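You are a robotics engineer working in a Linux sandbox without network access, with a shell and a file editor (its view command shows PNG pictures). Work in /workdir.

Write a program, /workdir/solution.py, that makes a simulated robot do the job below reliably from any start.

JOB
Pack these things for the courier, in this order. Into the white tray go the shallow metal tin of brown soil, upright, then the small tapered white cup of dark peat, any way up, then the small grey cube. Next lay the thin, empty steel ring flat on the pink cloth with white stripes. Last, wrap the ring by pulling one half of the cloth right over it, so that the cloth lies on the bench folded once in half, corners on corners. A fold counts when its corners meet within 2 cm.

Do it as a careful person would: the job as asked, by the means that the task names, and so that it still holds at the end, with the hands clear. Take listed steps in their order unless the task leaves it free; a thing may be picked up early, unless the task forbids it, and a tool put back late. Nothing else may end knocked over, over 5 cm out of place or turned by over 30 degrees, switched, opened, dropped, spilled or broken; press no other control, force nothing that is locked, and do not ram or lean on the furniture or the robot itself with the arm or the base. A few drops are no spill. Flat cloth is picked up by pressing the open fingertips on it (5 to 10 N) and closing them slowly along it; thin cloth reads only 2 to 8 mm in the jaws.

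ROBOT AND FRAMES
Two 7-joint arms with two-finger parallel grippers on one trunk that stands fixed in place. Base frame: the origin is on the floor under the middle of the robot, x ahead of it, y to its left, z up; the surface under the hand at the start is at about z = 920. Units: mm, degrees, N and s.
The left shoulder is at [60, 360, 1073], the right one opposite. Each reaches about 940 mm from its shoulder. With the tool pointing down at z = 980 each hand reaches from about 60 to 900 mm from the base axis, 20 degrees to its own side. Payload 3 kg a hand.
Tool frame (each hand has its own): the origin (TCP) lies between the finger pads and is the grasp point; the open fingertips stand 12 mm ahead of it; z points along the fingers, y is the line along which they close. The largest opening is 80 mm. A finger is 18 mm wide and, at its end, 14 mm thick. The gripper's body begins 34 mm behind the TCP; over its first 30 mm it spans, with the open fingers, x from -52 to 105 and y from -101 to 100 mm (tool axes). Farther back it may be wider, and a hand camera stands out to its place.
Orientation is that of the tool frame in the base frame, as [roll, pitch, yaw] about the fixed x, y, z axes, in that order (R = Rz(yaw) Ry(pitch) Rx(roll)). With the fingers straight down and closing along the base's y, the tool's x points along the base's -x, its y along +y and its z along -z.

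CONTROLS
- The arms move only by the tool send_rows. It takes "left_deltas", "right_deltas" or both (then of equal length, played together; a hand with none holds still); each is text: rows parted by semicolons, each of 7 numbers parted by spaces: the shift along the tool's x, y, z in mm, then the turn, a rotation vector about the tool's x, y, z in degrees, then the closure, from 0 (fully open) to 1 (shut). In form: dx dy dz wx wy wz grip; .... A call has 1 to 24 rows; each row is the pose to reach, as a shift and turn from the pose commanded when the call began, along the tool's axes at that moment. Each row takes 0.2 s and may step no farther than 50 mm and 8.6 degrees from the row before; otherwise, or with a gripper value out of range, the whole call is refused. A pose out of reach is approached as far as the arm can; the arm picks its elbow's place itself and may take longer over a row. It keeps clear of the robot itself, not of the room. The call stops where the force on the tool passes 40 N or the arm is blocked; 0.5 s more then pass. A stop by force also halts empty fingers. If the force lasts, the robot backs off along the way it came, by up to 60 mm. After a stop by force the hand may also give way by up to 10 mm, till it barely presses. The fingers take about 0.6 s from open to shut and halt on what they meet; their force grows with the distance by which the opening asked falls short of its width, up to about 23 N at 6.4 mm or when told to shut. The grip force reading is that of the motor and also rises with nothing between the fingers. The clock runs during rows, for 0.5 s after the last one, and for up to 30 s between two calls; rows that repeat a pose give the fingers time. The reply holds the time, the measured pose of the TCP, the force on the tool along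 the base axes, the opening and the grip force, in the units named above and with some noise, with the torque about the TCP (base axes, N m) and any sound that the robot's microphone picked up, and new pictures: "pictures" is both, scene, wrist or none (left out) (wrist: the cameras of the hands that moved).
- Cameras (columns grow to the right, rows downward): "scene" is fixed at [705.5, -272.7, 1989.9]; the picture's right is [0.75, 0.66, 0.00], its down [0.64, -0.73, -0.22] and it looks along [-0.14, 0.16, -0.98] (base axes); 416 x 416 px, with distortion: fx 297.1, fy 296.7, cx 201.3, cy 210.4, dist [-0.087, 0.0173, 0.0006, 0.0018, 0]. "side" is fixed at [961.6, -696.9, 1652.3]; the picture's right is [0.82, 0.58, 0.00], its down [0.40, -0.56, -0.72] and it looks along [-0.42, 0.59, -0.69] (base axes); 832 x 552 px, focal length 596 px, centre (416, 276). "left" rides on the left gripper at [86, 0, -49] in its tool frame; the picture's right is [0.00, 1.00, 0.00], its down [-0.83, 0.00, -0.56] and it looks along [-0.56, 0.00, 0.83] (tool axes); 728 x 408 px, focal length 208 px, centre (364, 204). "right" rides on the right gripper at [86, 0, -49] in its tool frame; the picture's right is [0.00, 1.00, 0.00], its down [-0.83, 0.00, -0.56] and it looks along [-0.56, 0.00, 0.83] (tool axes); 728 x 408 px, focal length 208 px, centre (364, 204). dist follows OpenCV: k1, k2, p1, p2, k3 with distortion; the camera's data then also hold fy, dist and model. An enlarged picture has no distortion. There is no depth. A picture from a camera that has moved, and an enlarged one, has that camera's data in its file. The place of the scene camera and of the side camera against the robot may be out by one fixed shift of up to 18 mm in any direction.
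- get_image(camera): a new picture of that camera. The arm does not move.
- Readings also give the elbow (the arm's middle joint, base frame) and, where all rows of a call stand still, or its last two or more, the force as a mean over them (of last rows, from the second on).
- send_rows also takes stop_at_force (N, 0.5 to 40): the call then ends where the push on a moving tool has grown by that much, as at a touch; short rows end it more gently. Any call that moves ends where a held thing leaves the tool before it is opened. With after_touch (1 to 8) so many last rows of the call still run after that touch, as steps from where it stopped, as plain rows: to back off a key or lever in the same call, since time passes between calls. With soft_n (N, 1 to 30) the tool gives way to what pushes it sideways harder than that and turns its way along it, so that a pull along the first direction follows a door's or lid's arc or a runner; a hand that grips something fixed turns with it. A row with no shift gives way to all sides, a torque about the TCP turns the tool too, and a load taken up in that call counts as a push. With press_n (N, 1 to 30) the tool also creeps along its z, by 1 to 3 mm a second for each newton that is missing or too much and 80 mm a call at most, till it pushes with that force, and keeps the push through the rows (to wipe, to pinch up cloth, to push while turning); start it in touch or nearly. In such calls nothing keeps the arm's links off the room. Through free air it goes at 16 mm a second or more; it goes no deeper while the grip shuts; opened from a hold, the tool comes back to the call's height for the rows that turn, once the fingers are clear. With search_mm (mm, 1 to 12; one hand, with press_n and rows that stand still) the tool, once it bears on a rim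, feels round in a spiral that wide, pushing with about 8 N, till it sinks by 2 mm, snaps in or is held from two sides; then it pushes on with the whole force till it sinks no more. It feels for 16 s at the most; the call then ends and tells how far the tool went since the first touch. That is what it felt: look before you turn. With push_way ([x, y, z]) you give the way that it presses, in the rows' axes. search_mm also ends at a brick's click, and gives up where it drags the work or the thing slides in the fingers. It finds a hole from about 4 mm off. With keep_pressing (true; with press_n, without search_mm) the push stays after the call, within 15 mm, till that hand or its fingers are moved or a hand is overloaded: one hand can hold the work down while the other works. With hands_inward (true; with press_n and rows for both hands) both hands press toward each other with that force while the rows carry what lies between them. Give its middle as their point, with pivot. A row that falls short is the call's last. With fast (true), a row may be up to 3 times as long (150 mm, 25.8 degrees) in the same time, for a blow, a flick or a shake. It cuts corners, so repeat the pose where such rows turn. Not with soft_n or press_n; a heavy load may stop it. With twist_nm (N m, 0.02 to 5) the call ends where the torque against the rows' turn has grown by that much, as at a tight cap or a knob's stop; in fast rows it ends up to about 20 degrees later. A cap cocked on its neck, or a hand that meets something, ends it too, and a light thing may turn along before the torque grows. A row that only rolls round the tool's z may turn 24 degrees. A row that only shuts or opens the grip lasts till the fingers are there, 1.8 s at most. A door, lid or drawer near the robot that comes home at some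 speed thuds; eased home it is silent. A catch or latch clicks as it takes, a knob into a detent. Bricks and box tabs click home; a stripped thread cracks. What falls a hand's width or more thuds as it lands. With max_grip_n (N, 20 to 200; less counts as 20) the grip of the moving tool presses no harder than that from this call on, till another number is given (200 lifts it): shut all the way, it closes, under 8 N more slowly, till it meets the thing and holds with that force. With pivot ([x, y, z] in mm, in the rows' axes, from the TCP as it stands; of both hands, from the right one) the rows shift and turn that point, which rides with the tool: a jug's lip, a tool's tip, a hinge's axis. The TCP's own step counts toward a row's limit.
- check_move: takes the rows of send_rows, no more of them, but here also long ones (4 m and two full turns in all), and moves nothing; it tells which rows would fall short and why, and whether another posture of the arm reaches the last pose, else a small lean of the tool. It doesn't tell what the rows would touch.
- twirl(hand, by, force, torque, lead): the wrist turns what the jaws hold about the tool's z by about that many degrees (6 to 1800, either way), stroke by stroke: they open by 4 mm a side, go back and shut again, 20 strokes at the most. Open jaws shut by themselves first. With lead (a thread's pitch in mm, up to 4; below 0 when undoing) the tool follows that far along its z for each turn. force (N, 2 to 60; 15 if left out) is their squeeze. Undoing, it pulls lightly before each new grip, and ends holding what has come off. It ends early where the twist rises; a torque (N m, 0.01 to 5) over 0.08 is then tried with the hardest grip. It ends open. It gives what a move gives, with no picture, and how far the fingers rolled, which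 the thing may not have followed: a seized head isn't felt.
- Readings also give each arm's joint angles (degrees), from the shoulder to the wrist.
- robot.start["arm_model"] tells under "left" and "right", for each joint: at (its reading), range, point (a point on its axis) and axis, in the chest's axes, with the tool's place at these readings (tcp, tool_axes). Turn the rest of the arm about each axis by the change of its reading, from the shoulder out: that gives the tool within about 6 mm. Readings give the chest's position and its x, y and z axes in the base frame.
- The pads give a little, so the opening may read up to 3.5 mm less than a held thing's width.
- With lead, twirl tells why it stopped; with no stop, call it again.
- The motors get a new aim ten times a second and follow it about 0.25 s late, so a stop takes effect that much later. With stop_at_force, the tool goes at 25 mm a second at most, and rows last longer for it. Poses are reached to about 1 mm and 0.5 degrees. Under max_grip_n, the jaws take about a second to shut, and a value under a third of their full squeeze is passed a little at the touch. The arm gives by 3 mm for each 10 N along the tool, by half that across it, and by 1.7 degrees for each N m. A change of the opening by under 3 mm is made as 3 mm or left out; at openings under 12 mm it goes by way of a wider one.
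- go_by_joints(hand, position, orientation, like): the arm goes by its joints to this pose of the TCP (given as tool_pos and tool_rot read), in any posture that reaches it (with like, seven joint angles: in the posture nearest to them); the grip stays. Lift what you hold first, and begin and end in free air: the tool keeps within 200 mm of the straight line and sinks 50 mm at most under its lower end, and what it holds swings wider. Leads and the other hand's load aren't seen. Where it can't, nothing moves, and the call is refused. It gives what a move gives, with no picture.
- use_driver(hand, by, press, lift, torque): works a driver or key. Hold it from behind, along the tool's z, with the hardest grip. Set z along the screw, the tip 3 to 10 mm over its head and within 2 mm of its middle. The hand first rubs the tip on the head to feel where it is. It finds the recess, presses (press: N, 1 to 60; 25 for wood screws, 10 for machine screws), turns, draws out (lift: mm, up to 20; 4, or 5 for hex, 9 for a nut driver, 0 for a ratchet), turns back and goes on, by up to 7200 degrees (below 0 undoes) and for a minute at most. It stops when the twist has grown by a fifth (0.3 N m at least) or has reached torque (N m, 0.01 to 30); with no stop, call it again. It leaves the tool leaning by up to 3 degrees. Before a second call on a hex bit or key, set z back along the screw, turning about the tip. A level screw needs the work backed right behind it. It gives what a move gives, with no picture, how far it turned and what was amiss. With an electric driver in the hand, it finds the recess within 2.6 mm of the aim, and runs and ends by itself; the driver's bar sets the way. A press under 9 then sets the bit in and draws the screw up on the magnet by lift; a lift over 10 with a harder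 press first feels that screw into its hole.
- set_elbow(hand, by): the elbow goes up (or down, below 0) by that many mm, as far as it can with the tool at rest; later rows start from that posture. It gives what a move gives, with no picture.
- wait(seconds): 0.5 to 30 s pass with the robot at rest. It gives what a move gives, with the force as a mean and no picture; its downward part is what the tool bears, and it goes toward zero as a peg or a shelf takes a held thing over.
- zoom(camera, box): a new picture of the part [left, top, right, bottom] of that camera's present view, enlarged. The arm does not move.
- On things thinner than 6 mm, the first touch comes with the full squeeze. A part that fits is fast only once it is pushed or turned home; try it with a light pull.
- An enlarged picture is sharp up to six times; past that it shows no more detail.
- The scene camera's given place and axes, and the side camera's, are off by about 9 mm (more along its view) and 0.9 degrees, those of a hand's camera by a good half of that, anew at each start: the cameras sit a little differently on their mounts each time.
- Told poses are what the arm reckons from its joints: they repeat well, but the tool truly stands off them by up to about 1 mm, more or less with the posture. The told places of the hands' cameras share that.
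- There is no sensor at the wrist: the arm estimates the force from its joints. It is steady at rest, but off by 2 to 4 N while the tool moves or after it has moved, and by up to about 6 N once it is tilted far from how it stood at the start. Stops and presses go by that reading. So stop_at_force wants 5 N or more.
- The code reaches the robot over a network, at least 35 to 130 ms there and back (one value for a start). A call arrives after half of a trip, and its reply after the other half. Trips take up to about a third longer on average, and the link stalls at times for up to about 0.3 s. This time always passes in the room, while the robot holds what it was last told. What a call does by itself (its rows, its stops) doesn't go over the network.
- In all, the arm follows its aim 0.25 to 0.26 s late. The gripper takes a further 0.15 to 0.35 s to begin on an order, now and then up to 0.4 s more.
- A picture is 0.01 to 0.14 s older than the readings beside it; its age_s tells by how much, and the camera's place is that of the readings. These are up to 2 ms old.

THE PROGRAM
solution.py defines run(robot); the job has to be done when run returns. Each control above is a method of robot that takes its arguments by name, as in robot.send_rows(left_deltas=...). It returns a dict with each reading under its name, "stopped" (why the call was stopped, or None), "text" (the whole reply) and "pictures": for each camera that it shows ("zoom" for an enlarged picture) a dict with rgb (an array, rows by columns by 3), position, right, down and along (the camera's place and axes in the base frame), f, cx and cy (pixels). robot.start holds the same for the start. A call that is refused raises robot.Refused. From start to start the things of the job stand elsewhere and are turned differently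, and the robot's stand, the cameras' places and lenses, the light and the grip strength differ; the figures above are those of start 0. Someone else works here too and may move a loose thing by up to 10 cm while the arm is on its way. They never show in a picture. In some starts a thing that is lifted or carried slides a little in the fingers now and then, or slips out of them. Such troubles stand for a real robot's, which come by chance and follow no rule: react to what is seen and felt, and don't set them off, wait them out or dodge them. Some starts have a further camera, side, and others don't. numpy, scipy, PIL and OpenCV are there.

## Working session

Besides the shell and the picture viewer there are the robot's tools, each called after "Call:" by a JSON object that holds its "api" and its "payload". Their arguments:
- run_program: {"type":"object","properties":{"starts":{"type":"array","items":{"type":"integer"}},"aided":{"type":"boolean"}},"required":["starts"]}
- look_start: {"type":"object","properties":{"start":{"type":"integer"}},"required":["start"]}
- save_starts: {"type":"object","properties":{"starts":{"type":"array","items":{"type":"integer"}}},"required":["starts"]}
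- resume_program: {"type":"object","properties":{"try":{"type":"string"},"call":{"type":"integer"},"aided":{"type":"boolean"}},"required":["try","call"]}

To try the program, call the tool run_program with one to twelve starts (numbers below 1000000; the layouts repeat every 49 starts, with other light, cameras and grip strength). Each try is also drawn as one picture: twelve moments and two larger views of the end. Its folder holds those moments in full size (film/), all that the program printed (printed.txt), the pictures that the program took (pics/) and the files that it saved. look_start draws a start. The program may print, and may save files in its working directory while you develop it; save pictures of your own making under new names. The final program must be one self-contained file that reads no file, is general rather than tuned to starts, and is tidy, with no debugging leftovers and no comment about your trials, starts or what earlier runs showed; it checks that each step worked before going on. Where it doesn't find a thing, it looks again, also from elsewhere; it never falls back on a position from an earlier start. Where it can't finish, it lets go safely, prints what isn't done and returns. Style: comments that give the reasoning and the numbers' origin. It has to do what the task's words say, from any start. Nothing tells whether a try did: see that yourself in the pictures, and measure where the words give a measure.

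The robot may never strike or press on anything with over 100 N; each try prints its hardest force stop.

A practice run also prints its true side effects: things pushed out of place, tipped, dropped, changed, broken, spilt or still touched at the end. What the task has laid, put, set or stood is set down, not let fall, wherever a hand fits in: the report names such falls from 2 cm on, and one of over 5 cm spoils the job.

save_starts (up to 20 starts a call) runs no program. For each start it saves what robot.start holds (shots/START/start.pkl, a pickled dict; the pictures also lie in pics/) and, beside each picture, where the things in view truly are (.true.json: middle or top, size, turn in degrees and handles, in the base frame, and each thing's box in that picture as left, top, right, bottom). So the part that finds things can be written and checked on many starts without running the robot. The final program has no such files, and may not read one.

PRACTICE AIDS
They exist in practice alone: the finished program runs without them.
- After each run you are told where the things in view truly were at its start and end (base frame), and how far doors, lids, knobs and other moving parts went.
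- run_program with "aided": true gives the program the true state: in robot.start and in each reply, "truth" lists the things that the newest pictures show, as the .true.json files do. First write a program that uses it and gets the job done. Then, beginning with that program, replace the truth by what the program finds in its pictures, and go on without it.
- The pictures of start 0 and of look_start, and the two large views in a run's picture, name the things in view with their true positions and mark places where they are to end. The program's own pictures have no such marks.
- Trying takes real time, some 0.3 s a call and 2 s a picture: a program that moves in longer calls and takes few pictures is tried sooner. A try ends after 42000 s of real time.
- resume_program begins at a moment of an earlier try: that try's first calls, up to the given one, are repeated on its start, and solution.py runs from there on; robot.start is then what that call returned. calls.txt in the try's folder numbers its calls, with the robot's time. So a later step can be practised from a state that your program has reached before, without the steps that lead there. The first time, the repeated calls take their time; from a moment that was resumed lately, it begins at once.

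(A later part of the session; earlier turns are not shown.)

Call:
{"api": "run_program", "payload": {"starts": [8,10,14,17,18,20,25,29,31,33,36,37], "aided": true}}

```text
start 8: the program ran to its end; ended at 135 s after 99 calls; force stops 0; side effects: none; picture: runs/025_start8/film.png
truly, at the start (base frame, mm): wet soil tin middle [427.0, 231.0, 934.0], turned 33.0 degrees; sample tray middle [604.0, 269.0, 935.0], turned 176.0 degrees; peat crucible middle [442.0, 126.0, 940.0], turned -147.0 degrees; test mortar cube middle [399.0, 320.0, 945.0], turned -71.0 degrees; specimen ring middle [762.0, 41.0, 930.0], turned -120.0 degrees; dish cloth middle [561.0, -71.0, 921.0], its own corners [[405.0, 88.0, 921.0], [403.0, -215.0, 921.0], [707.0, -223.0, 921.0], [709.0, 79.0, 921.0]], 100% lying open; island right side top [650.0, 0.0, 920.0], turned -90.0 degrees; rubber bung middle [740.0, 264.0, 934.0], turned -90.0 degrees; rubber stamp middle [980.0, -70.0, 959.0], turned 0.0 degrees
truly, at the end (base frame, mm): wet soil tin middle [590.0, 237.0, 938.0], turned -25.0 degrees; sample tray middle [604.0, 269.0, 935.0], turned 176.0 degrees; peat crucible middle [581.0, 305.0, 944.0], turned 168.0 degrees; test mortar cube middle [653.0, 279.0, 949.0], turned -86.0 degrees; specimen ring middle [524.0, -68.0, 931.0], turned -120.0 degrees; dish cloth middle [492.0, -70.0, 925.0], its own corners [[418.0, 88.0, 921.0], [415.0, -216.0, 921.0], [415.0, -211.0, 928.0], [427.0, 81.0, 927.0]], 50% lying open; island right side top [650.0, 0.0, 920.0], turned -90.0 degrees; rubber bung middle [740.0, 264.0, 934.0], turned -90.0 degrees
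truly, parts that move: core cabinet left drawer slides from 0 (shut) to 360 (open) mm: 0 at the start, 0 to 0 on the way, 0 at the end; core cabinet right drawer slides from 0 (shut) to 360 (open) mm: 0 at the start, 0 to 0 on the way, 0 at the end
ok Done: finding the things.
 Done: the tin into the tray.
 Done: the cup into the tray.
 Done: the cube into the tray.
 Done: the ring onto the cloth.
 Done: the fold over the ring.

start 10: the program ran to its end; ended at 141 s after 99 calls; force stops 0; side effects: none; picture: runs/025_start10/film.png
truly, at the start (base frame, mm): wet soil tin middle [507.0, 245.0, 934.0], turned 175.0 degrees; sample tray middle [666.0, 157.0, 935.0], turned 108.0 degrees; peat crucible middle [431.0, 244.0, 940.0], turned -74.0 degrees; test mortar cube middle [434.0, 129.0, 945.0], turned -14.0 degrees; specimen ring middle [849.0, -229.0, 930.0], turned 162.0 degrees; dish cloth middle [611.0, -121.0, 921.0], its own corners [[455.0, 37.0, 921.0], [453.0, -265.0, 921.0], [757.0, -274.0, 921.0], [759.0, 29.0, 921.0]], 100% lying open; island right side top [700.0, -50.0, 920.0], turned -90.0 degrees; rubber bung middle [841.0, 240.0, 934.0], turned -90.0 degrees
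truly, at the end (base frame, mm): wet soil tin middle [639.0, 135.0, 938.0], turned 174.0 degrees; sample tray middle [666.0, 157.0, 935.0], turned 108.0 degrees; peat crucible middle [713.0, 146.0, 944.0], turned -15.0 degrees; test mortar cube middle [664.0, 207.0, 949.0], turned -75.0 degrees; specimen ring middle [575.0, -116.0, 931.0], turned 162.0 degrees; dish cloth middle [541.0, -120.0, 925.0], its own corners [[469.0, 38.0, 921.0], [466.0, -265.0, 921.0], [466.0, -263.0, 932.0], [473.0, 30.0, 924.0]], 51% lying open; island right side top [700.0, -50.0, 920.0], turned -90.0 degrees; rubber bung middle [841.0, 240.0, 934.0], turned -90.0 degrees
truly, parts that move: core cabinet left drawer slides from 0 (shut) to 360 (open) mm: 0 at the start, 0 to 0 on the way, 0 at the end; core cabinet right drawer slides from 0 (shut) to 360 (open) mm: 0 at the start, 0 to 0 on the way, 0 at the end
ok Done: finding the things.
 Done: the tin into the tray.
 Done: the cup into the tray.
 Done: the cube into the tray.
 Done: the ring onto the cloth.
 Done: the fold over the ring.

start 14: the program ran to its end; ended at 176 s after 120 calls; force stops 1, the hardest at 40 N; side effects: none; picture: runs/025_start14/film.png
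truly, at the start (base frame, mm): wet soil tin middle [454.0, 220.0, 934.0], turned -78.0 degrees; sample tray middle [615.0, 222.0, 935.0], turned 85.0 degrees; peat crucible middle [379.0, 135.0, 940.0], turned -58.0 degrees; test mortar cube middle [472.0, 340.0, 945.0], turned -90.0 degrees; specimen ring middle [820.0, -98.0, 930.0], turned 96.0 degrees; dish cloth middle [561.0, -71.0, 921.0], its own corners [[405.0, 88.0, 921.0], [403.0, -215.0, 921.0], [707.0, -223.0, 921.0], [709.0, 79.0, 921.0]], 100% lying open; island right side top [650.0, 0.0, 920.0], turned -90.0 degrees; rubber bung middle [775.0, 290.0, 934.0], turned -90.0 degrees
truly, at the end (base frame, mm): wet soil tin middle [580.0, 213.0, 938.0], turned -123.0 degrees; sample tray middle [615.0, 222.0, 935.0], turned 85.0 degrees; peat crucible middle [645.0, 193.0, 944.0], turned -28.0 degrees; test mortar cube middle [631.0, 270.0, 949.0], turned -105.0 degrees; specimen ring middle [523.0, -66.0, 931.0], turned 92.0 degrees; dish cloth middle [490.0, -69.0, 925.0], its own corners [[419.0, 88.0, 921.0], [415.0, -215.0, 921.0], [410.0, -208.0, 933.0], [426.0, 83.0, 924.0]], 51% lying open; island right side top [650.0, 0.0, 920.0], turned -90.0 degrees; rubber bung middle [775.0, 290.0, 934.0], turned -90.0 degrees
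truly, parts that move: core cabinet left drawer slides from 0 (shut) to 360 (open) mm: 0 at the start, 0 to 0 on the way, 0 at the end; core cabinet right drawer slides from 0 (shut) to 360 (open) mm: 0 at the start, 0 to 0 on the way, 0 at the end
ok Done: finding the things.
 Done: the tin into the tray.
 Done: the cup into the tray.
 Trying again: a move was cut short (stopped in row 6 (left hand): the held thing left the tool; the commanded pose is now the measured one).
 Done: the cube into the tray.
 Done: the ring onto the cloth.
 Done: the fold over the ring.

start 17: the program ran to its end; ended at 153 s after 104 calls; force stops 0; side effects: none; picture: runs/025_start17/film.png
truly, at the start (base frame, mm): wet soil tin middle [333.0, 207.0, 934.0], turned 46.0 degrees; sample tray middle [570.0, 180.0, 935.0], turned -90.0 degrees; peat crucible middle [420.0, 98.0, 940.0], turned -136.0 degrees; test mortar cube middle [320.0, 101.0, 945.0], turned -54.0 degrees; specimen ring middle [816.0, -229.0, 930.0], turned 143.0 degrees; dish cloth middle [511.0, -121.0, 921.0], its own corners [[355.0, 37.0, 921.0], [353.0, -265.0, 921.0], [657.0, -274.0, 921.0], [659.0, 29.0, 921.0]], 100% lying open; island right side top [600.0, -50.0, 920.0], turned -90.0 degrees; rubber bung middle [730.0, 240.0, 934.0], turned -90.0 degrees; red clay sample bag middle [870.0, 180.0, 929.0]
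truly, at the end (base frame, mm): wet soil tin middle [535.0, 167.0, 938.0], turned -19.0 degrees; sample tray middle [570.0, 180.0, 935.0], turned -90.0 degrees; peat crucible middle [600.0, 154.0, 944.0], turned -107.0 degrees; test mortar cube middle [582.0, 228.0, 949.0], turned -99.0 degrees; specimen ring middle [540.0, -118.0, 931.0], turned 143.0 degrees; dish cloth middle [571.0, -123.0, 925.0], its own corners [[652.0, 21.0, 923.0], [641.0, -266.0, 924.0], [643.0, -274.0, 921.0], [646.0, 29.0, 921.0]], 52% lying open; island right side top [600.0, -50.0, 920.0], turned -90.0 degrees; rubber bung middle [730.0, 240.0, 934.0], turned -90.0 degrees; red clay sample bag middle [870.0, 180.0, 929.0]; rubber stamp middle [930.0, -120.0, 959.0], turned 0.0 degrees
truly, parts that move: core cabinet left drawer slides from 0 (shut) to 360 (open) mm: 0 at the start, 0 to 0 on the way, 0 at the end; core cabinet right drawer slides from 0 (shut) to 360 (open) mm: 0 at the start, 0 to 0 on the way, 0 at the end
ok Done: finding the things.
 Done: the tin into the tray.
 Done: the cup into the tray.
 Done: the cube into the tray.
 Done: the ring onto the cloth.
 Done: the fold over the ring.

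start 18: the program ran to its end; ended at 63 s after 54 calls; force stops 0; side effects: oven tin tipped; picture: runs/025_start18/film.png
truly, at the start (base frame, mm): wet soil tin middle [388.0, 261.0, 934.0], turned -52.0 degrees; sample tray middle [622.0, 230.0, 935.0], turned -90.0 degrees; peat crucible middle [468.0, 139.0, 940.0], turned -48.0 degrees; test mortar cube middle [373.0, 395.0, 945.0], turned -107.0 degrees; specimen ring middle [810.0, -176.0, 930.0], turned -23.0 degrees; dish cloth middle [561.0, -71.0, 921.0], its own corners [[405.0, 88.0, 921.0], [403.0, -215.0, 921.0], [707.0, -223.0, 921.0], [709.0, 79.0, 921.0]], 100% lying open; island right side top [650.0, 0.0, 920.0], turned -90.0 degrees; rubber bung middle [782.0, 290.0, 934.0], turned -90.0 degrees; red clay sample bag middle [920.0, 230.0, 929.0]
truly, at the end (base frame, mm): wet soil tin middle [505.0, 228.0, 950.0], turned -90.0 degrees; sample tray middle [622.0, 230.0, 935.0], turned -90.0 degrees; peat crucible middle [468.0, 139.0, 940.0], turned -48.0 degrees; test mortar cube middle [373.0, 395.0, 945.0], turned -107.0 degrees; specimen ring middle [810.0, -176.0, 930.0], turned -23.0 degrees; dish cloth middle [561.0, -71.0, 921.0], its own corners [[405.0, 88.0, 921.0], [403.0, -215.0, 921.0], [707.0, -223.0, 921.0], [709.0, 79.0, 921.0]], 100% lying open; island right side top [650.0, 0.0, 920.0], turned -90.0 degrees; rubber stamp middle [980.0, -70.0, 959.0], turned 0.0 degrees
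ok Done: finding the things.
 Trying again: a move was cut short (stopped in row 10 (left hand): the held thing left the tool; the commanded pose is now the measured one).
 Not done: the tin into the tray; the cup into the tray; the cube into the tray; the ring onto the cloth; the fold over the ring. Reason: the tin is not to be seen.

start 20: the program ran to its end; ended at 146 s after 99 calls; force stops 0; side effects: none; picture: runs/025_start20/film.png
truly, at the start (base frame, mm): wet soil tin middle [488.0, 199.0, 934.0], turned -92.0 degrees; sample tray middle [631.0, 180.0, 935.0], turned -90.0 degrees; peat crucible middle [399.0, 93.0, 940.0], turned 32.0 degrees; test mortar cube middle [390.0, 209.0, 945.0], turned -73.0 degrees; specimen ring middle [872.0, -90.0, 930.0], turned -153.0 degrees; dish cloth middle [561.0, -121.0, 921.0], its own corners [[405.0, 37.0, 921.0], [403.0, -265.0, 921.0], [707.0, -274.0, 921.0], [709.0, 29.0, 921.0]], 100% lying open; island right side top [650.0, -50.0, 920.0], turned -90.0 degrees; rubber stamp middle [980.0, -120.0, 959.0], turned 0.0 degrees; rubber bung middle [791.0, 240.0, 934.0], turned -90.0 degrees
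truly, at the end (base frame, mm): wet soil tin middle [598.0, 174.0, 938.0], turned -91.0 degrees; sample tray middle [631.0, 180.0, 935.0], turned -90.0 degrees; peat crucible middle [662.0, 152.0, 944.0], turned 62.0 degrees; test mortar cube middle [652.0, 221.0, 949.0], turned -28.0 degrees; specimen ring middle [523.0, -118.0, 931.0], turned -154.0 degrees; dish cloth middle [491.0, -120.0, 925.0], its own corners [[418.0, 38.0, 921.0], [415.0, -265.0, 921.0], [413.0, -264.0, 929.0], [421.0, 30.0, 924.0]], 50% lying open; island right side top [650.0, -50.0, 920.0], turned -90.0 degrees; rubber bung middle [791.0, 240.0, 934.0], turned -90.0 degrees
truly, parts that move: core cabinet left drawer slides from 0 (shut) to 360 (open) mm: 0 at the start, 0 to 0 on the way, 0 at the end; core cabinet right drawer slides from 0 (shut) to 360 (open) mm: 0 at the start, 0 to 0 on the way, 0 at the end
ok Done: finding the things.
 Done: the tin into the tray.
 Done: the cup into the tray.
 Done: the cube into the tray.
 Done: the ring onto the cloth.
 Done: the fold over the ring.

start 25: the program ran to its end; ended at 139 s after 99 calls; force stops 0; side effects: none; picture: runs/025_start25/film.png
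truly, at the start (base frame, mm): wet soil tin middle [340.0, 225.0, 934.0], turned 126.0 degrees; sample tray middle [564.0, 196.0, 935.0], turned 3.0 degrees; peat crucible middle [316.0, -4.0, 940.0], turned 4.0 degrees; test mortar cube middle [426.0, 290.0, 945.0], turned -90.0 degrees; specimen ring middle [719.0, -196.0, 930.0], turned -134.0 degrees; dish cloth middle [511.0, -121.0, 921.0], its own corners [[355.0, 37.0, 921.0], [353.0, -265.0, 921.0], [657.0, -274.0, 921.0], [659.0, 29.0, 921.0]], 100% lying open; island right side top [600.0, -50.0, 920.0], turned -90.0 degrees; rubber bung middle [729.0, 240.0, 934.0], turned -90.0 degrees; red clay sample bag middle [870.0, 180.0, 929.0]
truly, at the end (base frame, mm): wet soil tin middle [554.0, 162.0, 938.0], turned 51.0 degrees; sample tray middle [564.0, 196.0, 935.0], turned 3.0 degrees; peat crucible middle [537.0, 229.0, 944.0], turned -11.0 degrees; test mortar cube middle [613.0, 211.0, 949.0], turned 8.0 degrees; specimen ring middle [542.0, -120.0, 931.0], turned -135.0 degrees; dish cloth middle [573.0, -122.0, 925.0], its own corners [[653.0, 25.0, 924.0], [643.0, -265.0, 923.0], [645.0, -273.0, 921.0], [646.0, 30.0, 921.0]], 52% lying open; island right side top [600.0, -50.0, 920.0], turned -90.0 degrees; rubber bung middle [729.0, 240.0, 934.0], turned -90.0 degrees; red clay sample bag middle [870.0, 180.0, 929.0]; rubber stamp middle [930.0, -120.0, 959.0], turned 0.0 degrees
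truly, parts that move: core cabinet left drawer slides from 0 (shut) to 360 (open) mm: 0 at the start, 0 to 0 on the way, 0 at the end; core cabinet right drawer slides from 0 (shut) to 360 (open) mm: 0 at the start, 0 to 0 on the way, 0 at the end
ok Done: finding the things.
 Done: the tin into the tray.
 Done: the cup into the tray.
 Done: the cube into the tray.
 Done: the ring onto the cloth.
 Done: the fold over the ring.

start 29: the program ran to its end; ended at 162 s after 122 calls; force stops 0; side effects: none; picture: runs/025_start29/film.png
truly, at the start (base frame, mm): wet soil tin middle [364.0, 201.0, 934.0], turned 98.0 degrees; sample tray middle [621.0, 121.0, 935.0], turned 83.0 degrees; peat crucible middle [476.0, -4.0, 940.0], turned 167.0 degrees; test mortar cube middle [365.0, 381.0, 945.0], turned 65.0 degrees; specimen ring middle [861.0, -312.0, 930.0], turned -148.0 degrees; dish cloth middle [561.0, -221.0, 921.0], its own corners [[405.0, -63.0, 921.0], [403.0, -365.0, 921.0], [707.0, -374.0, 921.0], [709.0, -71.0, 921.0]], 100% lying open; island right side top [650.0, -150.0, 920.0], turned -90.0 degrees; rubber bung middle [782.0, 140.0, 934.0], turned -90.0 degrees; rubber stamp middle [980.0, -220.0, 959.0], turned 0.0 degrees
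truly, at the end (base frame, mm): wet soil tin middle [581.0, 114.0, 938.0], turned 98.0 degrees; sample tray middle [621.0, 121.0, 935.0], turned 83.0 degrees; peat crucible middle [645.0, 92.0, 944.0], turned 168.0 degrees; test mortar cube middle [645.0, 160.0, 949.0], turned 5.0 degrees; specimen ring middle [525.0, -217.0, 931.0], turned -152.0 degrees; dish cloth middle [492.0, -221.0, 925.0], its own corners [[418.0, -63.0, 921.0], [416.0, -366.0, 921.0], [415.0, -364.0, 930.0], [421.0, -72.0, 924.0]], 51% lying open; island right side top [650.0, -150.0, 920.0], turned -90.0 degrees; rubber bung middle [782.0, 140.0, 934.0], turned -90.0 degrees
truly, parts that move: core cabinet left drawer slides from 0 (shut) to 360 (open) mm: 0 at the start, 0 to 0 on the way, 0 at the end; core cabinet right drawer slides from 0 (shut) to 360 (open) mm: 0 at the start, 0 to 0 on the way, 0 at the end
ok Done: finding the things.
 Done: the tin into the tray.
 Done: the cup into the tray.
 Done: the cube into the tray.
 Trying again: a move was cut short (stopped in row 5 (right hand): the held thing left the tool; the commanded pose is now the measured one).
 Done: the ring onto the cloth.
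 Done: the fold over the ring.

start 31: the program ran to its end; ended at 158 s after 117 calls; force stops 0; side effects: none; picture: runs/025_start31/film.png
truly, at the start (base frame, mm): wet soil tin middle [432.0, 143.0, 934.0], turned -68.0 degrees; sample tray middle [621.0, 208.0, 935.0], turned -86.0 degrees; peat crucible middle [362.0, -44.0, 940.0], turned -59.0 degrees; test mortar cube middle [391.0, 298.0, 945.0], turned -97.0 degrees; specimen ring middle [826.0, -204.0, 930.0], turned -135.0 degrees; dish cloth middle [561.0, -121.0, 921.0], its own corners [[405.0, 37.0, 921.0], [403.0, -265.0, 921.0], [707.0, -274.0, 921.0], [709.0, 29.0, 921.0]], 100% lying open; island right side top [650.0, -50.0, 920.0], turned -90.0 degrees; rubber bung middle [753.0, 240.0, 934.0], turned -90.0 degrees
truly, at the end (base frame, mm): wet soil tin middle [588.0, 192.0, 938.0], turned -38.0 degrees; sample tray middle [621.0, 208.0, 935.0], turned -86.0 degrees; peat crucible middle [656.0, 185.0, 944.0], turned -12.0 degrees; test mortar cube middle [630.0, 257.0, 949.0], turned -82.0 degrees; specimen ring middle [523.0, -118.0, 931.0], turned -131.0 degrees; dish cloth middle [491.0, -119.0, 925.0], its own corners [[419.0, 38.0, 921.0], [415.0, -265.0, 921.0], [409.0, -259.0, 928.0], [424.0, 32.0, 924.0]], 51% lying open; island right side top [650.0, -50.0, 920.0], turned -90.0 degrees; rubber bung middle [753.0, 240.0, 934.0], turned -90.0 degrees
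truly, parts that move: core cabinet left drawer slides from 0 (shut) to 360 (open) mm: 0 at the start, 0 to 0 on the way, 0 at the end; core cabinet right drawer slides from 0 (shut) to 360 (open) mm: 0 at the start, 0 to 0 on the way, 0 at the end
ok Done: finding the things.
 Done: the tin into the tray.
 Done: the cup into the tray.
 Done: the cube into the tray.
 Trying again: a move was cut short (stopped in row 10 (right hand): the held thing left the tool; the commanded pose is now the measured one).
 Done: the ring onto the cloth.
 Done: the fold over the ring.

start 33: the program ran to its end; ended at 140 s after 99 calls; force stops 0; side effects: none; picture: runs/025_start33/film.png
truly, at the start (base frame, mm): wet soil tin middle [378.0, 126.0, 934.0], turned 85.0 degrees; sample tray middle [630.0, 183.0, 935.0], turned -65.0 degrees; peat crucible middle [460.0, 229.0, 940.0], turned 135.0 degrees; test mortar cube middle [375.0, 207.0, 945.0], turned -20.0 degrees; specimen ring middle [822.0, 58.0, 930.0], turned -172.0 degrees; dish cloth middle [561.0, -121.0, 921.0], its own corners [[405.0, 37.0, 921.0], [403.0, -265.0, 921.0], [707.0, -274.0, 921.0], [709.0, 29.0, 921.0]], 100% lying open; island right side top [650.0, -50.0, 920.0], turned -90.0 degrees; rubber bung middle [777.0, 240.0, 934.0], turned -90.0 degrees
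truly, at the end (base frame, mm): wet soil tin middle [599.0, 164.0, 938.0], turned -5.0 degrees; sample tray middle [630.0, 183.0, 935.0], turned -65.0 degrees; peat crucible middle [668.0, 172.0, 944.0], turned 165.0 degrees; test mortar cube middle [629.0, 236.0, 949.0], turned -65.0 degrees; specimen ring middle [523.0, -118.0, 931.0], turned -173.0 degrees; dish cloth middle [491.0, -119.0, 925.0], its own corners [[419.0, 38.0, 921.0], [415.0, -265.0, 921.0], [408.0, -258.0, 929.0], [426.0, 34.0, 924.0]], 51% lying open; island right side top [650.0, -50.0, 920.0], turned -90.0 degrees; rubber bung middle [777.0, 240.0, 934.0], turned -90.0 degrees
truly, parts that move: core cabinet left drawer slides from 0 (shut) to 360 (open) mm: 0 at the start, 0 to 0 on the way, 0 at the end; core cabinet right drawer slides from 0 (shut) to 360 (open) mm: 0 at the start, 0 to 0 on the way, 0 at the end
ok Done: finding the things.
 Done: the tin into the tray.
 Done: the cup into the tray.
 Done: the cube into the tray.
 Done: the ring onto the cloth.
 Done: the fold over the ring.

start 36: the program ran to its end; ended at 137 s after 99 calls; force stops 0; side effects: none; picture: runs/025_start36/film.png
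truly, at the start (base frame, mm): wet soil tin middle [372.0, 377.0, 934.0], turned -27.0 degrees; sample tray middle [633.0, 230.0, 935.0], turned -90.0 degrees; peat crucible middle [406.0, 175.0, 940.0], turned -89.0 degrees; test mortar cube middle [486.0, 175.0, 945.0], turned 165.0 degrees; specimen ring middle [873.0, -50.0, 930.0], turned -71.0 degrees; dish cloth middle [561.0, -71.0, 921.0], its own corners [[405.0, 87.0, 921.0], [403.0, -215.0, 921.0], [707.0, -224.0, 921.0], [709.0, 79.0, 921.0]], 100% lying open; island right side top [650.0, 0.0, 920.0], turned -90.0 degrees; rubber bung middle [793.0, 290.0, 934.0], turned -90.0 degrees
truly, at the end (base frame, mm): wet soil tin middle [600.0, 218.0, 938.0], turned -42.0 degrees; sample tray middle [633.0, 230.0, 935.0], turned -90.0 degrees; peat crucible middle [664.0, 205.0, 944.0], turned -91.0 degrees; test mortar cube middle [645.0, 278.0, 949.0], turned 90.0 degrees; specimen ring middle [525.0, -68.0, 931.0], turned -70.0 degrees; dish cloth middle [492.0, -69.0, 925.0], its own corners [[419.0, 89.0, 921.0], [415.0, -214.0, 921.0], [413.0, -212.0, 930.0], [425.0, 82.0, 924.0]], 51% lying open; island right side top [650.0, 0.0, 920.0], turned -90.0 degrees; rubber bung middle [793.0, 290.0, 934.0], turned -90.0 degrees
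truly, parts that move: core cabinet left drawer slides from 0 (shut) to 360 (open) mm: 0 at the start, 0 to 0 on the way, 0 at the end; core cabinet right drawer slides from 0 (shut) to 360 (open) mm: 0 at the start, 0 to 0 on the way, 0 at the end
ok Done: finding the things.
 Done: the tin into the tray.
 Done: the cup into the tray.
 Done: the cube into the tray.
 Done: the ring onto the cloth.
 Done: the fold over the ring.

start 37: the program ran to its end; ended at 155 s after 111 calls; force stops 0; side effects: none; picture: runs/025_start37/film.png
truly, at the start (base frame, mm): wet soil tin middle [443.0, 220.0, 934.0], turned -90.0 degrees; sample tray middle [613.0, 180.0, 935.0], turned -90.0 degrees; peat crucible middle [410.0, 146.0, 940.0], turned 121.0 degrees; test mortar cube middle [471.0, 290.0, 945.0], turned -90.0 degrees; specimen ring middle [860.0, -58.0, 930.0], turned -88.0 degrees; dish cloth middle [561.0, -121.0, 921.0], its own corners [[405.0, 37.0, 921.0], [403.0, -265.0, 921.0], [707.0, -274.0, 921.0], [709.0, 29.0, 921.0]], 100% lying open; island right side top [650.0, -50.0, 920.0], turned -90.0 degrees; rubber bung middle [773.0, 240.0, 934.0], turned -90.0 degrees; rubber stamp middle [980.0, -120.0, 959.0], turned 0.0 degrees
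truly, at the end (base frame, mm): wet soil tin middle [581.0, 169.0, 938.0], turned -15.0 degrees; sample tray middle [613.0, 180.0, 935.0], turned -90.0 degrees; peat crucible middle [653.0, 154.0, 944.0], turned 166.0 degrees; test mortar cube middle [627.0, 229.0, 949.0], turned -89.0 degrees; specimen ring middle [524.0, -117.0, 931.0], turned -80.0 degrees; dish cloth middle [492.0, -119.0, 925.0], its own corners [[419.0, 38.0, 921.0], [416.0, -265.0, 921.0], [411.0, -261.0, 929.0], [424.0, 32.0, 924.0]], 50% lying open; island right side top [650.0, -50.0, 920.0], turned -90.0 degrees; rubber bung middle [773.0, 240.0, 934.0], turned -90.0 degrees
truly, parts that move: core cabinet left drawer slides from 0 (shut) to 360 (open) mm: 0 at the start, 0 to 0 on the way, 0 at the end; core cabinet right drawer slides from 0 (shut) to 360 (open) mm: 0 at the start, 0 to 0 on the way, 0 at the end
ok Done: finding the things.
 Done: the tin into the tray.
 Done: the cup into the tray.
 Done: the cube into the tray.
 Done: the ring onto the cloth.
 Done: the fold over the ring.
```

```bash
cd /workdir/dev; python rep.py 025 | grep -vE 'checks failed 0|insets' | cut -c1-170; grep -v 'check every' ../runs/025_start18/log.txt | sed -n '18,70p' | cut -c1-190
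```

```text
== 10 (layout 10) done 6 calls 96 ['wall 1159.22 cpu 31.68']
    short 3.40
      over -6.40 outline [ 1.1 -5.2]
      over -2.42 outline [-1.   2.6]
    TRUE MISS [(([-4.,  8., -3.]), (9.4)), (([  0.,  -2., -11.]), (11.2))]
== 14 (layout 14) done 6 calls 117 ['wall 1395.56 cpu 37.36']
        #16 t25.1 rows 1 l [453.2 222.  939.6] F[1. 0. 0.] w60.0 g24 stopped in row 1 (left hand): the force on the tool passed its limit a stops so far: 1, the hardest a
    short 4.90
    Trying again: a move was cut short (stopped in row 6 (left hand): the held thing left the tool; the commanded pose is now the measured one).
      over -3.70 outline [-0.9 -1.2]
      over 3.10 outline [-3.   4.3]
    TRUE MISS [(([-7.,  5., -3.]), (9.1)), (([  5.,  -7., -12.]), (14.8))]
== 17 (layout 17) done 6 calls 101 ['wall 1200.88 cpu 34.36']
      over -1.07 outline [ 3.2 -6.7]
      over -8.16 outline [-0.4  0. ]
    TRUE MISS [(([ 6., -8.,  2.]), (10.2)), (([-2.,  8.,  3.]), (8.8))]
== 18 (layout 18) done 1 calls 52 ['wall 370.38 cpu 19.44']
    Trying again: a move was cut short (stopped in row 10 (left hand): the held thing left the tool; the commanded pose is now the measured one).
    Not done: the tin into the tray; the cup into the tray; the cube into the tray; the ring onto the cloth; the fold over the ring. Reason: the tin is not to be seen.
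    TRUE MISS [(([  2., 303.,   0.]), (303.0)), (([  -2., -302.,    0.]), (302.0))]
== 20 (layout 20) done 6 calls 96 ['wall 1222.19 cpu 30.14']
      over 2.85 outline [ 0.4 -5. ]
      over -0.14 outline [-4.1  1.4]
    TRUE MISS [(([-3.,  8., -3.]), (9.1)), (([ 2., -1., -8.]), (8.3))]
== 25 (layout 25) done 6 calls 96 ['wall 1173.97 cpu 26.81']
      over -1.28 outline [ 3.6 -5. ]
      over -6.86 outline [-1.   0.2]
    TRUE MISS [(([ 7., -5.,  3.]), (9.1)), (([-2.,  8.,  2.]), (8.5))]
== 29 (layout 29) done 6 calls 119 ['wall 1293.26 cpu 27.33']
    Trying again: a move was cut short (stopped in row 5 (right hand): the held thing left the tool; the commanded pose is now the measured one).
      over -6.55 outline [  1.9 -20.4]
      over -1.66 outline [-1.4  1.7]
    TRUE MISS [(([-3.,  9., -3.]), (9.9)), (([ 1., -2., -9.]), (9.3))]
== 31 (layout 31) done 6 calls 114 ['wall 1289.63 cpu 25.41']
    short 3.30
    Trying again: a move was cut short (stopped in row 10 (right hand): the held thing left the tool; the commanded pose is now the measured one).
      over -1.15 outline [ 0.1 -3.3]
      over 4.48 outline [-3.   5.4]
    TRUE MISS [(([-5.,  6., -3.]), (8.4)), (([ 6., -6., -7.]), (11.0))]
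== 33 (layout 33) done 6 calls 96 ['wall 1133.53 cpu 31.71']
      over -4.21 outline [-1.4 -1. ]
      over 5.87 outline [-4.   5.1]
    TRUE MISS [(([-7.,  4., -3.]), (8.6)), (([ 7., -7., -8.]), (12.7))]
== 36 (layout 36) done 6 calls 96 ['wall 1084.94 cpu 24.86']
      over -2.43 outline [-0.9 -3.2]
      over -2.32 outline [-1.9  3.4]
    TRUE MISS [(([-6.,  7., -3.]), (9.7)), (([ 2., -2., -9.]), (9.4))]
== 37 (layout 37) done 6 calls 108 ['wall 1290.99 cpu 29.20']
      over -3.17 outline [-0.9 -3.2]
      over 1.42 outline [-3.9  1.2]
    TRUE MISS [(([-5.,  6., -3.]), (8.4)), (([ 5., -4., -8.]), (10.2))]
== 8 (layout 8) done 6 calls 96 ['wall 1085.56 cpu 28.63']
      over -5.58 outline [-0.9 -3.2]
      over -4.44 outline [0.6 2. ]
    TRUE MISS [(([-9.,  7., -6.]), (12.9)), (([ 0., -5., -7.]), (8.6))]
Done: finding the things.
approach tin left [387.2 260.  939.  -40.    0.   76. ] [588.3 216.7 943.  -10.    0.   70. ]
    #11 t16.9 rows 12 l [387.7 260.8 992.5] F[1. 0. 2.] w76.0 g0 r [ 331.1 -481.1 1220. ] F[ 1.  1. -0.] w80.2 g0 
  update tray [629.4 218.7] 0.00 0.40 [  7.6 -10. ]
    still there
  update tin [389.5 259.9] 0.00 0.80 [ 2.2 -0.1]
  update cube [375.1 396.4] 73.90 0.25 [2.7 0.7]
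    still there
  update cup [466.2 139. ] 0.00 0.66 [-0.7  0.9]
    #15 t22.5 rows 12 l [390.3 260.1 939.1] F[-0.  0.  1.] w76.0 g0 
    #16 t24.0 rows 1 l [389.3 260.2 939. ] F[0. 0. 2.] w58.5 g37 
width 58.50
    #17 t25.8 rows 6 l [389.8 260.5 984.1] F[ 1. -0. -1.] w58.5 g37 
      TRUTH wet soil tin [388. 262. 979.] yaw -52.0 tilt 1
put [588.3 216.7 943.  -10.    0.   70. ]
    #19 t28.9 rows 10 l [587.8 215.9 984.3] F[-0.  1.  1.] w0.0 g29 stopped in row 10 (left hand): the held thing left the tool; the comma
      TRUTH wet soil tin [507. 228. 951.] yaw -83.0 tilt 85
Trying again: a move was cut short (stopped in row 10 (left hand): the held thing left the tool; the commanded pose is now the measured one).
    #20 t30.1 rows 3 l [ 587.5  215.9 1003.4] F[ 0.  1. -0.] w0.0 g29 
    #21 t31.6 rows 1 l [ 587.5  215.9 1003.3] F[ 0.  1. -0.] w76.4 g0 
    #22 t32.4 rows 1 l [ 587.5  215.9 1003.3] F[ 0.  0. -0.] w76.4 g0 
    #24 t34.2 rows 6 l [ 587.4  215.9 1150. ] F[-1.  2.  0.] w80.2 g0 
  update tray [622.9 228.7] 90.07 0.61 [1.1 0. ]
  update cup [466.  138.8] 0.00 0.76 [-0.2 -0.2]
  search tin 0 [782.2 292.7] 0.00
    #28 t37.8 rows 8 l [ 588.6  215.8 1149.7] F[-1.  0.  1.] w80.2 g0 
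  update tray [621.3 228.2] 90.07 0.64 [-1.6 -0.5]
  update cup [465.8 136.6] 0.00 0.65 [-0.2 -2.1]
  search tin 0 [780.4 293.2] 0.00
    #32 t41.1 rows 8 l [ 449.3  300.  1149.7] F[ 0.  1. -0.] w80.2 g0 
  update tray [621.6 228.9] 90.07 0.73 [0.4 0.7]
  update cube [371.4 394.6] 72.60 0.56 [-0.9 -1.1]
  update cup [466.4 139. ] 0.00 0.71 [0.6 2.3]
  search tin 0 [507.9 223.3] 0.00
    #36 t45.4 rows 10 l [ 450.3    0.1 1150.3] F[-1. -0. -0.] w80.2 g0 
  update tray [622.9 230.7] 88.99 0.57 [1.2 1.8]
  update cup [470.  139.6] 0.00 0.75 [3.5 0.6]
  search tin 0 [319.1 -31.8] 0.00
    #40 t50.2 rows 14 l [ 329.3  480.  1218.9] F[ 0. -1. -0.] w80.2 g0 r [ 449.8 -299.6 1150. ] F[ 4. -1. -2.] w80.2 g0 
  search tin 0 [ 396.2 -285.2] 0.00
    #44 t53.3 rows 11 l [ 659.3  308.4 1148.6] F[-1. -1.  0.] w80.2 g0 r [ 331.2 -480.4 1220. ] F[ 2. -0. -1.] w80.2 g0 
  update tray [620.9 229.3] 90.07 0.65 [-1.9 -1.4]
  search tin 0 [784.4 289.4] 0.00
    #48 t57.6 rows 12 l [ 590.8   82.9 1149.7] F[-1.  0.  1.] w80.2 g0 
  update tray [622.5 230.5] 90.07 0.55 [1.5 1.2]
  update ring [ 809.2 -177.3] 0.00 0.88 [-0.2  0.4]
  search tin 0 [936.5 -68.1] 0.03
    #52 t62.6 rows 14 l [ 328.4  479.7 1220.6] F[ 0. -1.  0.] w80.2 g0 r [ 658.1 -308.6 1149.8] F[ 2.  0. -1.] w80.2 g0 
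  update ring [ 808.1 -177.9] 0.00 0.72 [-1.1 -0.6]
  search tin 0 [ 942.8 -273.3] 0.00
Not done: the tin into the tray; the cup into the tray; the cube into the tray; the ring onto the cloth; the fold over the ring. Reason: the tin is not to be seen.
wall 370.38 cpu 19.44
```

View /workdir/runs/025_start18/film.png

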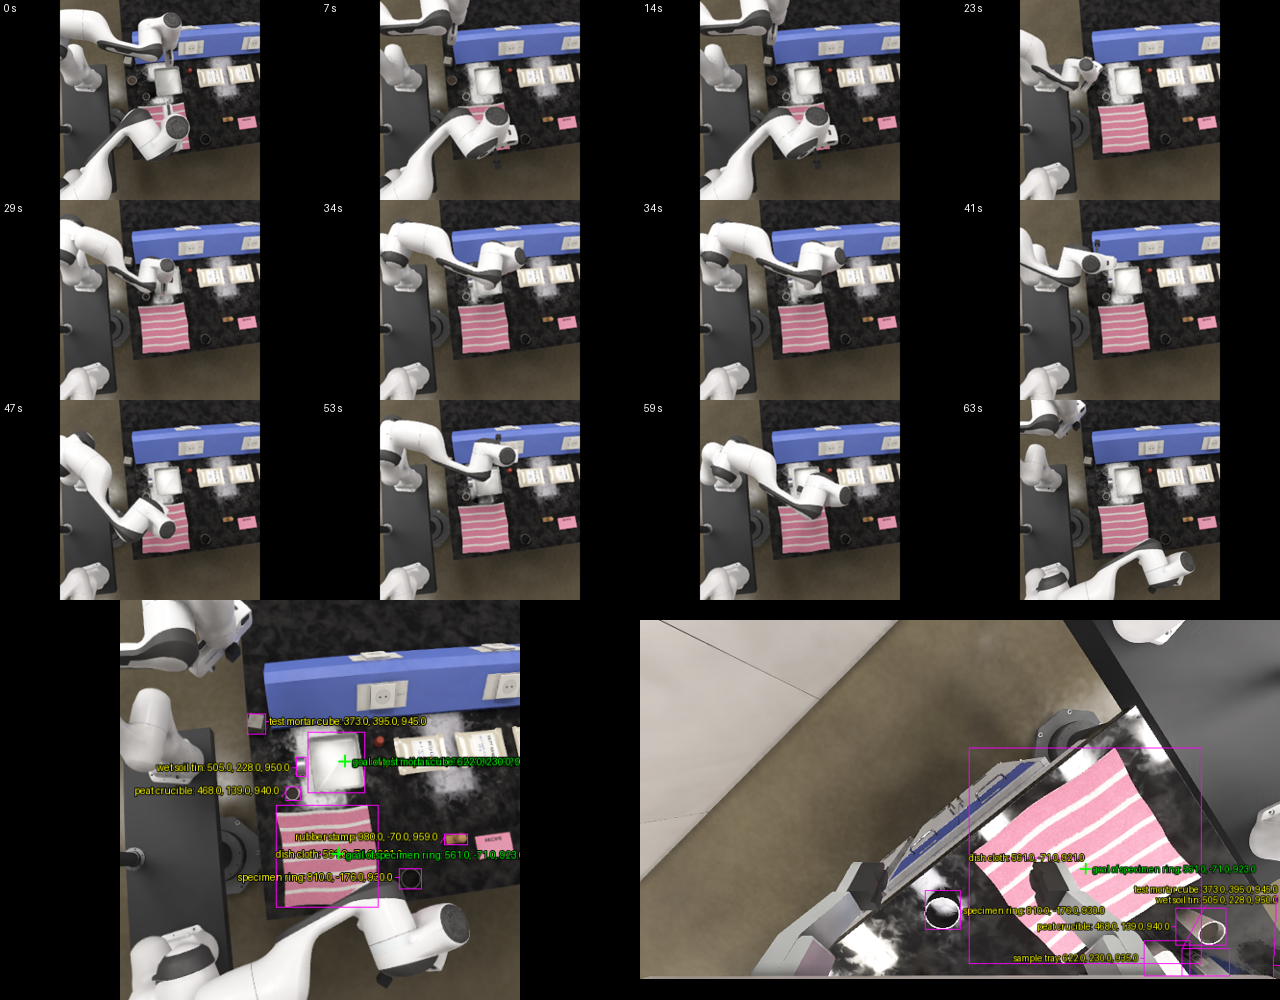

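```bash
cd /workdir/runs; grep -v 'check every' 025_start14/log.txt | sed -n '19,36p' | cut -c1-260; echo; grep -v 'check every' 025_start37/log.txt | sed -n '19,95p' | grep -E 'approach|put|TRUTH|search|tray|short' | cut -c1-130; for s in 14 29 31; do grep -B6 -A3 'Trying' 025_start$s/log.txt | grep -E 'rows|TRUTH' | cut -c1-120; echo; done
```

```text
approach tin left [454.4 220.5 939.   40.    0.   76. ] [579.4 212.1 943.   -5.    0.   70. ]
    #11 t19.2 rows 11 l [454.4 218.7 993.5] F[ 1. -0. -0.] w75.9 g0 r [ 329.3 -479.2 1218. ] F[-0. -1.  1.] w80.1 g0 
  update tray [614.7 222.1] 85.22 0.60 [0.8 0.8]
  update tin [453.  221.7] 0.00 0.83 [-1.4  1.2]
  update cube [471.5 342.2] 1.30 0.65 [0.3 0.3]
  update cup [378.2 136.1] 0.00 0.54 [2.1 0.9]
    #15 t24.1 rows 12 l [453.2 222.1 939.9] F[ 1. -0.  1.] w75.9 g0 
    #16 t25.1 rows 1 l [453.2 222.  939.6] F[1. 0. 0.] w60.0 g24 stopped in row 1 (left hand): the force on the tool passed its limit a stops so far: 1, the hardest at 40 N
width 60.00
    #17 t27.0 rows 6 l [453.1 221.6 983.7] F[ 1.  1. -1.] w59.7 g24  stops so far: 1, the hardest at 40 N
      TRUTH wet soil tin [452. 221. 975.] yaw -77.0 tilt 0
put [580.2 213.  943.   -5.    0.   70. ]
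    #19 t30.1 rows 10 l [580.1 212.9 985. ] F[ 0. -0. -1.] w59.7 g24  stops so far: 1, the hardest at 40 N
      TRUTH wet soil tin [579. 213. 976.] yaw -123.0 tilt 0
  update tray [615.5 223. ] 85.22 0.57 [0.8 0.9]
  update cube [546.8 247. ] 84.27 0.32 [ 75.3 -95.2]
  update cup [443.2  61.5] 0.00 0.22 [ 65.  -74.6]
    #22 t34.9 rows 10 l [580.5 213.  946.9] F[ 1. -1.  2.] w59.7 g24 stopped in row 10 (left hand): the force on the tool changed by as muc stops so far: 1, the hardest at 40 N

approach tin left [443.9 220.5 939.  -90.    0.   76. ] [580.8 167.7 943.  -15.    0.   70. ]
  update tray [614.  180.1] 90.07 0.72 [-0.4  0.4]
      TRUTH wet soil tin [443. 220. 979.] yaw -90.0 tilt 1
put [580.5 168.1 943.  -15.    0.   70. ]
      TRUTH wet soil tin [579. 168. 978.] yaw -15.0 tilt 0
  update tray [614.4 181.5] 90.07 0.65 [0.3 1.4]
      TRUTH wet soil tin [581. 169. 938.] yaw -15.0 tilt 0
short 1.50
  update tray [614.4 181.5] 90.07 0.60 [ 0.1 -0.1]
Done: the tin into the tray.
approach cup left [409.6 144.1 951.  -40.    0.   62. ] [655.3 156.2 955.    5.    0.   56. ]
  update tray [614.1 180.2] 90.07 0.72 [-0.4 -1.2]
      TRUTH peat crucible [410. 147. 985.] yaw 121.0 tilt 0
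put [654.9 155.  955.    5.    0.   56. ]
      TRUTH peat crucible [653. 155. 985.] yaw 166.0 tilt 0
  update tray [615.8 181.8] 89.53 0.38 [1.7 1.6]
      TRUTH peat crucible [653. 154. 944.] yaw 166.0 tilt 0
short 0.90
  update tray [615.8 181.5] 90.07 0.46 [1.7 1.3]
Done: the cup into the tray.
approach cube left [473.5 290.  955.  -88.7  20.   66. ] [626.8 229.1 959.  -88.7  20.   60. ]
  update tray [614.1 179.9] 90.07 0.78 [ 0.  -0.3]
      TRUTH test mortar cube [471. 289. 990.] yaw -90.0 tilt 1
put [626.8 228.7 959.  -89.2  20.   60. ]
      TRUTH test mortar cube [626. 230. 989.] yaw -90.0 tilt 1
  update tray [613.7 180.6] 90.07 0.56 [-0.4  0.7]
      TRUTH test mortar cube [627. 230. 949.] yaw -90.0 tilt 0
short 1.50
    #49 t78.4 rows 13 l [471.  340.4 954.9] F[-0. -0.  0.] w64.5 g0  stops so far: 1, the hardest at 40 N
    #50 t80.2 rows 1 l [470.8 340.4 955.4] F[-1.  0.  1.] w50.1 g24  stops so far: 1, the hardest at 40 N
    #51 t81.7 rows 6 l [470.9 341.6 999.5] F[ 1. -0. -0.] w39.9 g0 stopped in row 6 (left hand): the held thing left the
    #52 t82.5 rows 1 l [470.9 341.7 999.5] F[ 1. -0. -0.] w0.0 g19  stops so far: 1, the hardest at 40 N
    #53 t83.8 rows 3 l [ 470.3  341.7 1025.1] F[-0. -0. -0.] w0.0 g18  stops so far: 1, the hardest at 40 N
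    #54 t85.1 rows 1 l [ 470.4  341.7 1025. ] F[-0. -0. -0.] w65.4 g0  stops so far: 1, the hardest at 40 N

    #75 t106.9 rows 6 r [ 861.5 -218.8  982.9] F[ 1.  0. -0.] w59.3 g22 
      TRUTH specimen ring [ 862. -219.  973.] yaw -154.0 tilt 0
    #77 t108.7 rows 15 r [ 775.3 -218.4  984. ] F[2. 0. 1.] w0.0 g17 stopped in row 5 (right hand): the held thing left 
      TRUTH specimen ring [ 817. -221.  930.] yaw -152.0 tilt 0
    #78 t109.7 rows 2 r [ 775.3 -218.3  994.6] F[2. 1. 1.] w0.0 g16 
    #79 t111.0 rows 1 r [ 775.3 -218.3  994.5] F[2. 1. 1.] w80.0 g0 
    #80 t111.7 rows 1 r [ 775.5 -218.4  995.6] F[2. 0. 1.] w80.0 g0 

    #69 t100.8 rows 6 r [ 826.2 -205.1  982.4] F[ 0. -2. -2.] w61.6 g17 
      TRUTH specimen ring [ 826. -205.  975.] yaw -135.0 tilt 0
    #71 t103.5 rows 15 r [ 637.3 -151.1  982.9] F[1. 0. 1.] w49.5 g0 stopped in row 10 (right hand): the held thing left
      TRUTH specimen ring [ 704. -173.  931.] yaw -131.0 tilt 0
    #72 t104.4 rows 1 r [ 637.  -151.2  982.6] F[-1. -2.  2.] w29.9 g0 
    #73 t105.5 rows 2 r [ 636.6 -151.   995.1] F[ 0. -0. -1.] w9.2 g0 
    #74 t106.8 rows 1 r [ 637.6 -151.5  994.9] F[-1. -0.  1.] w79.6 g0 
```

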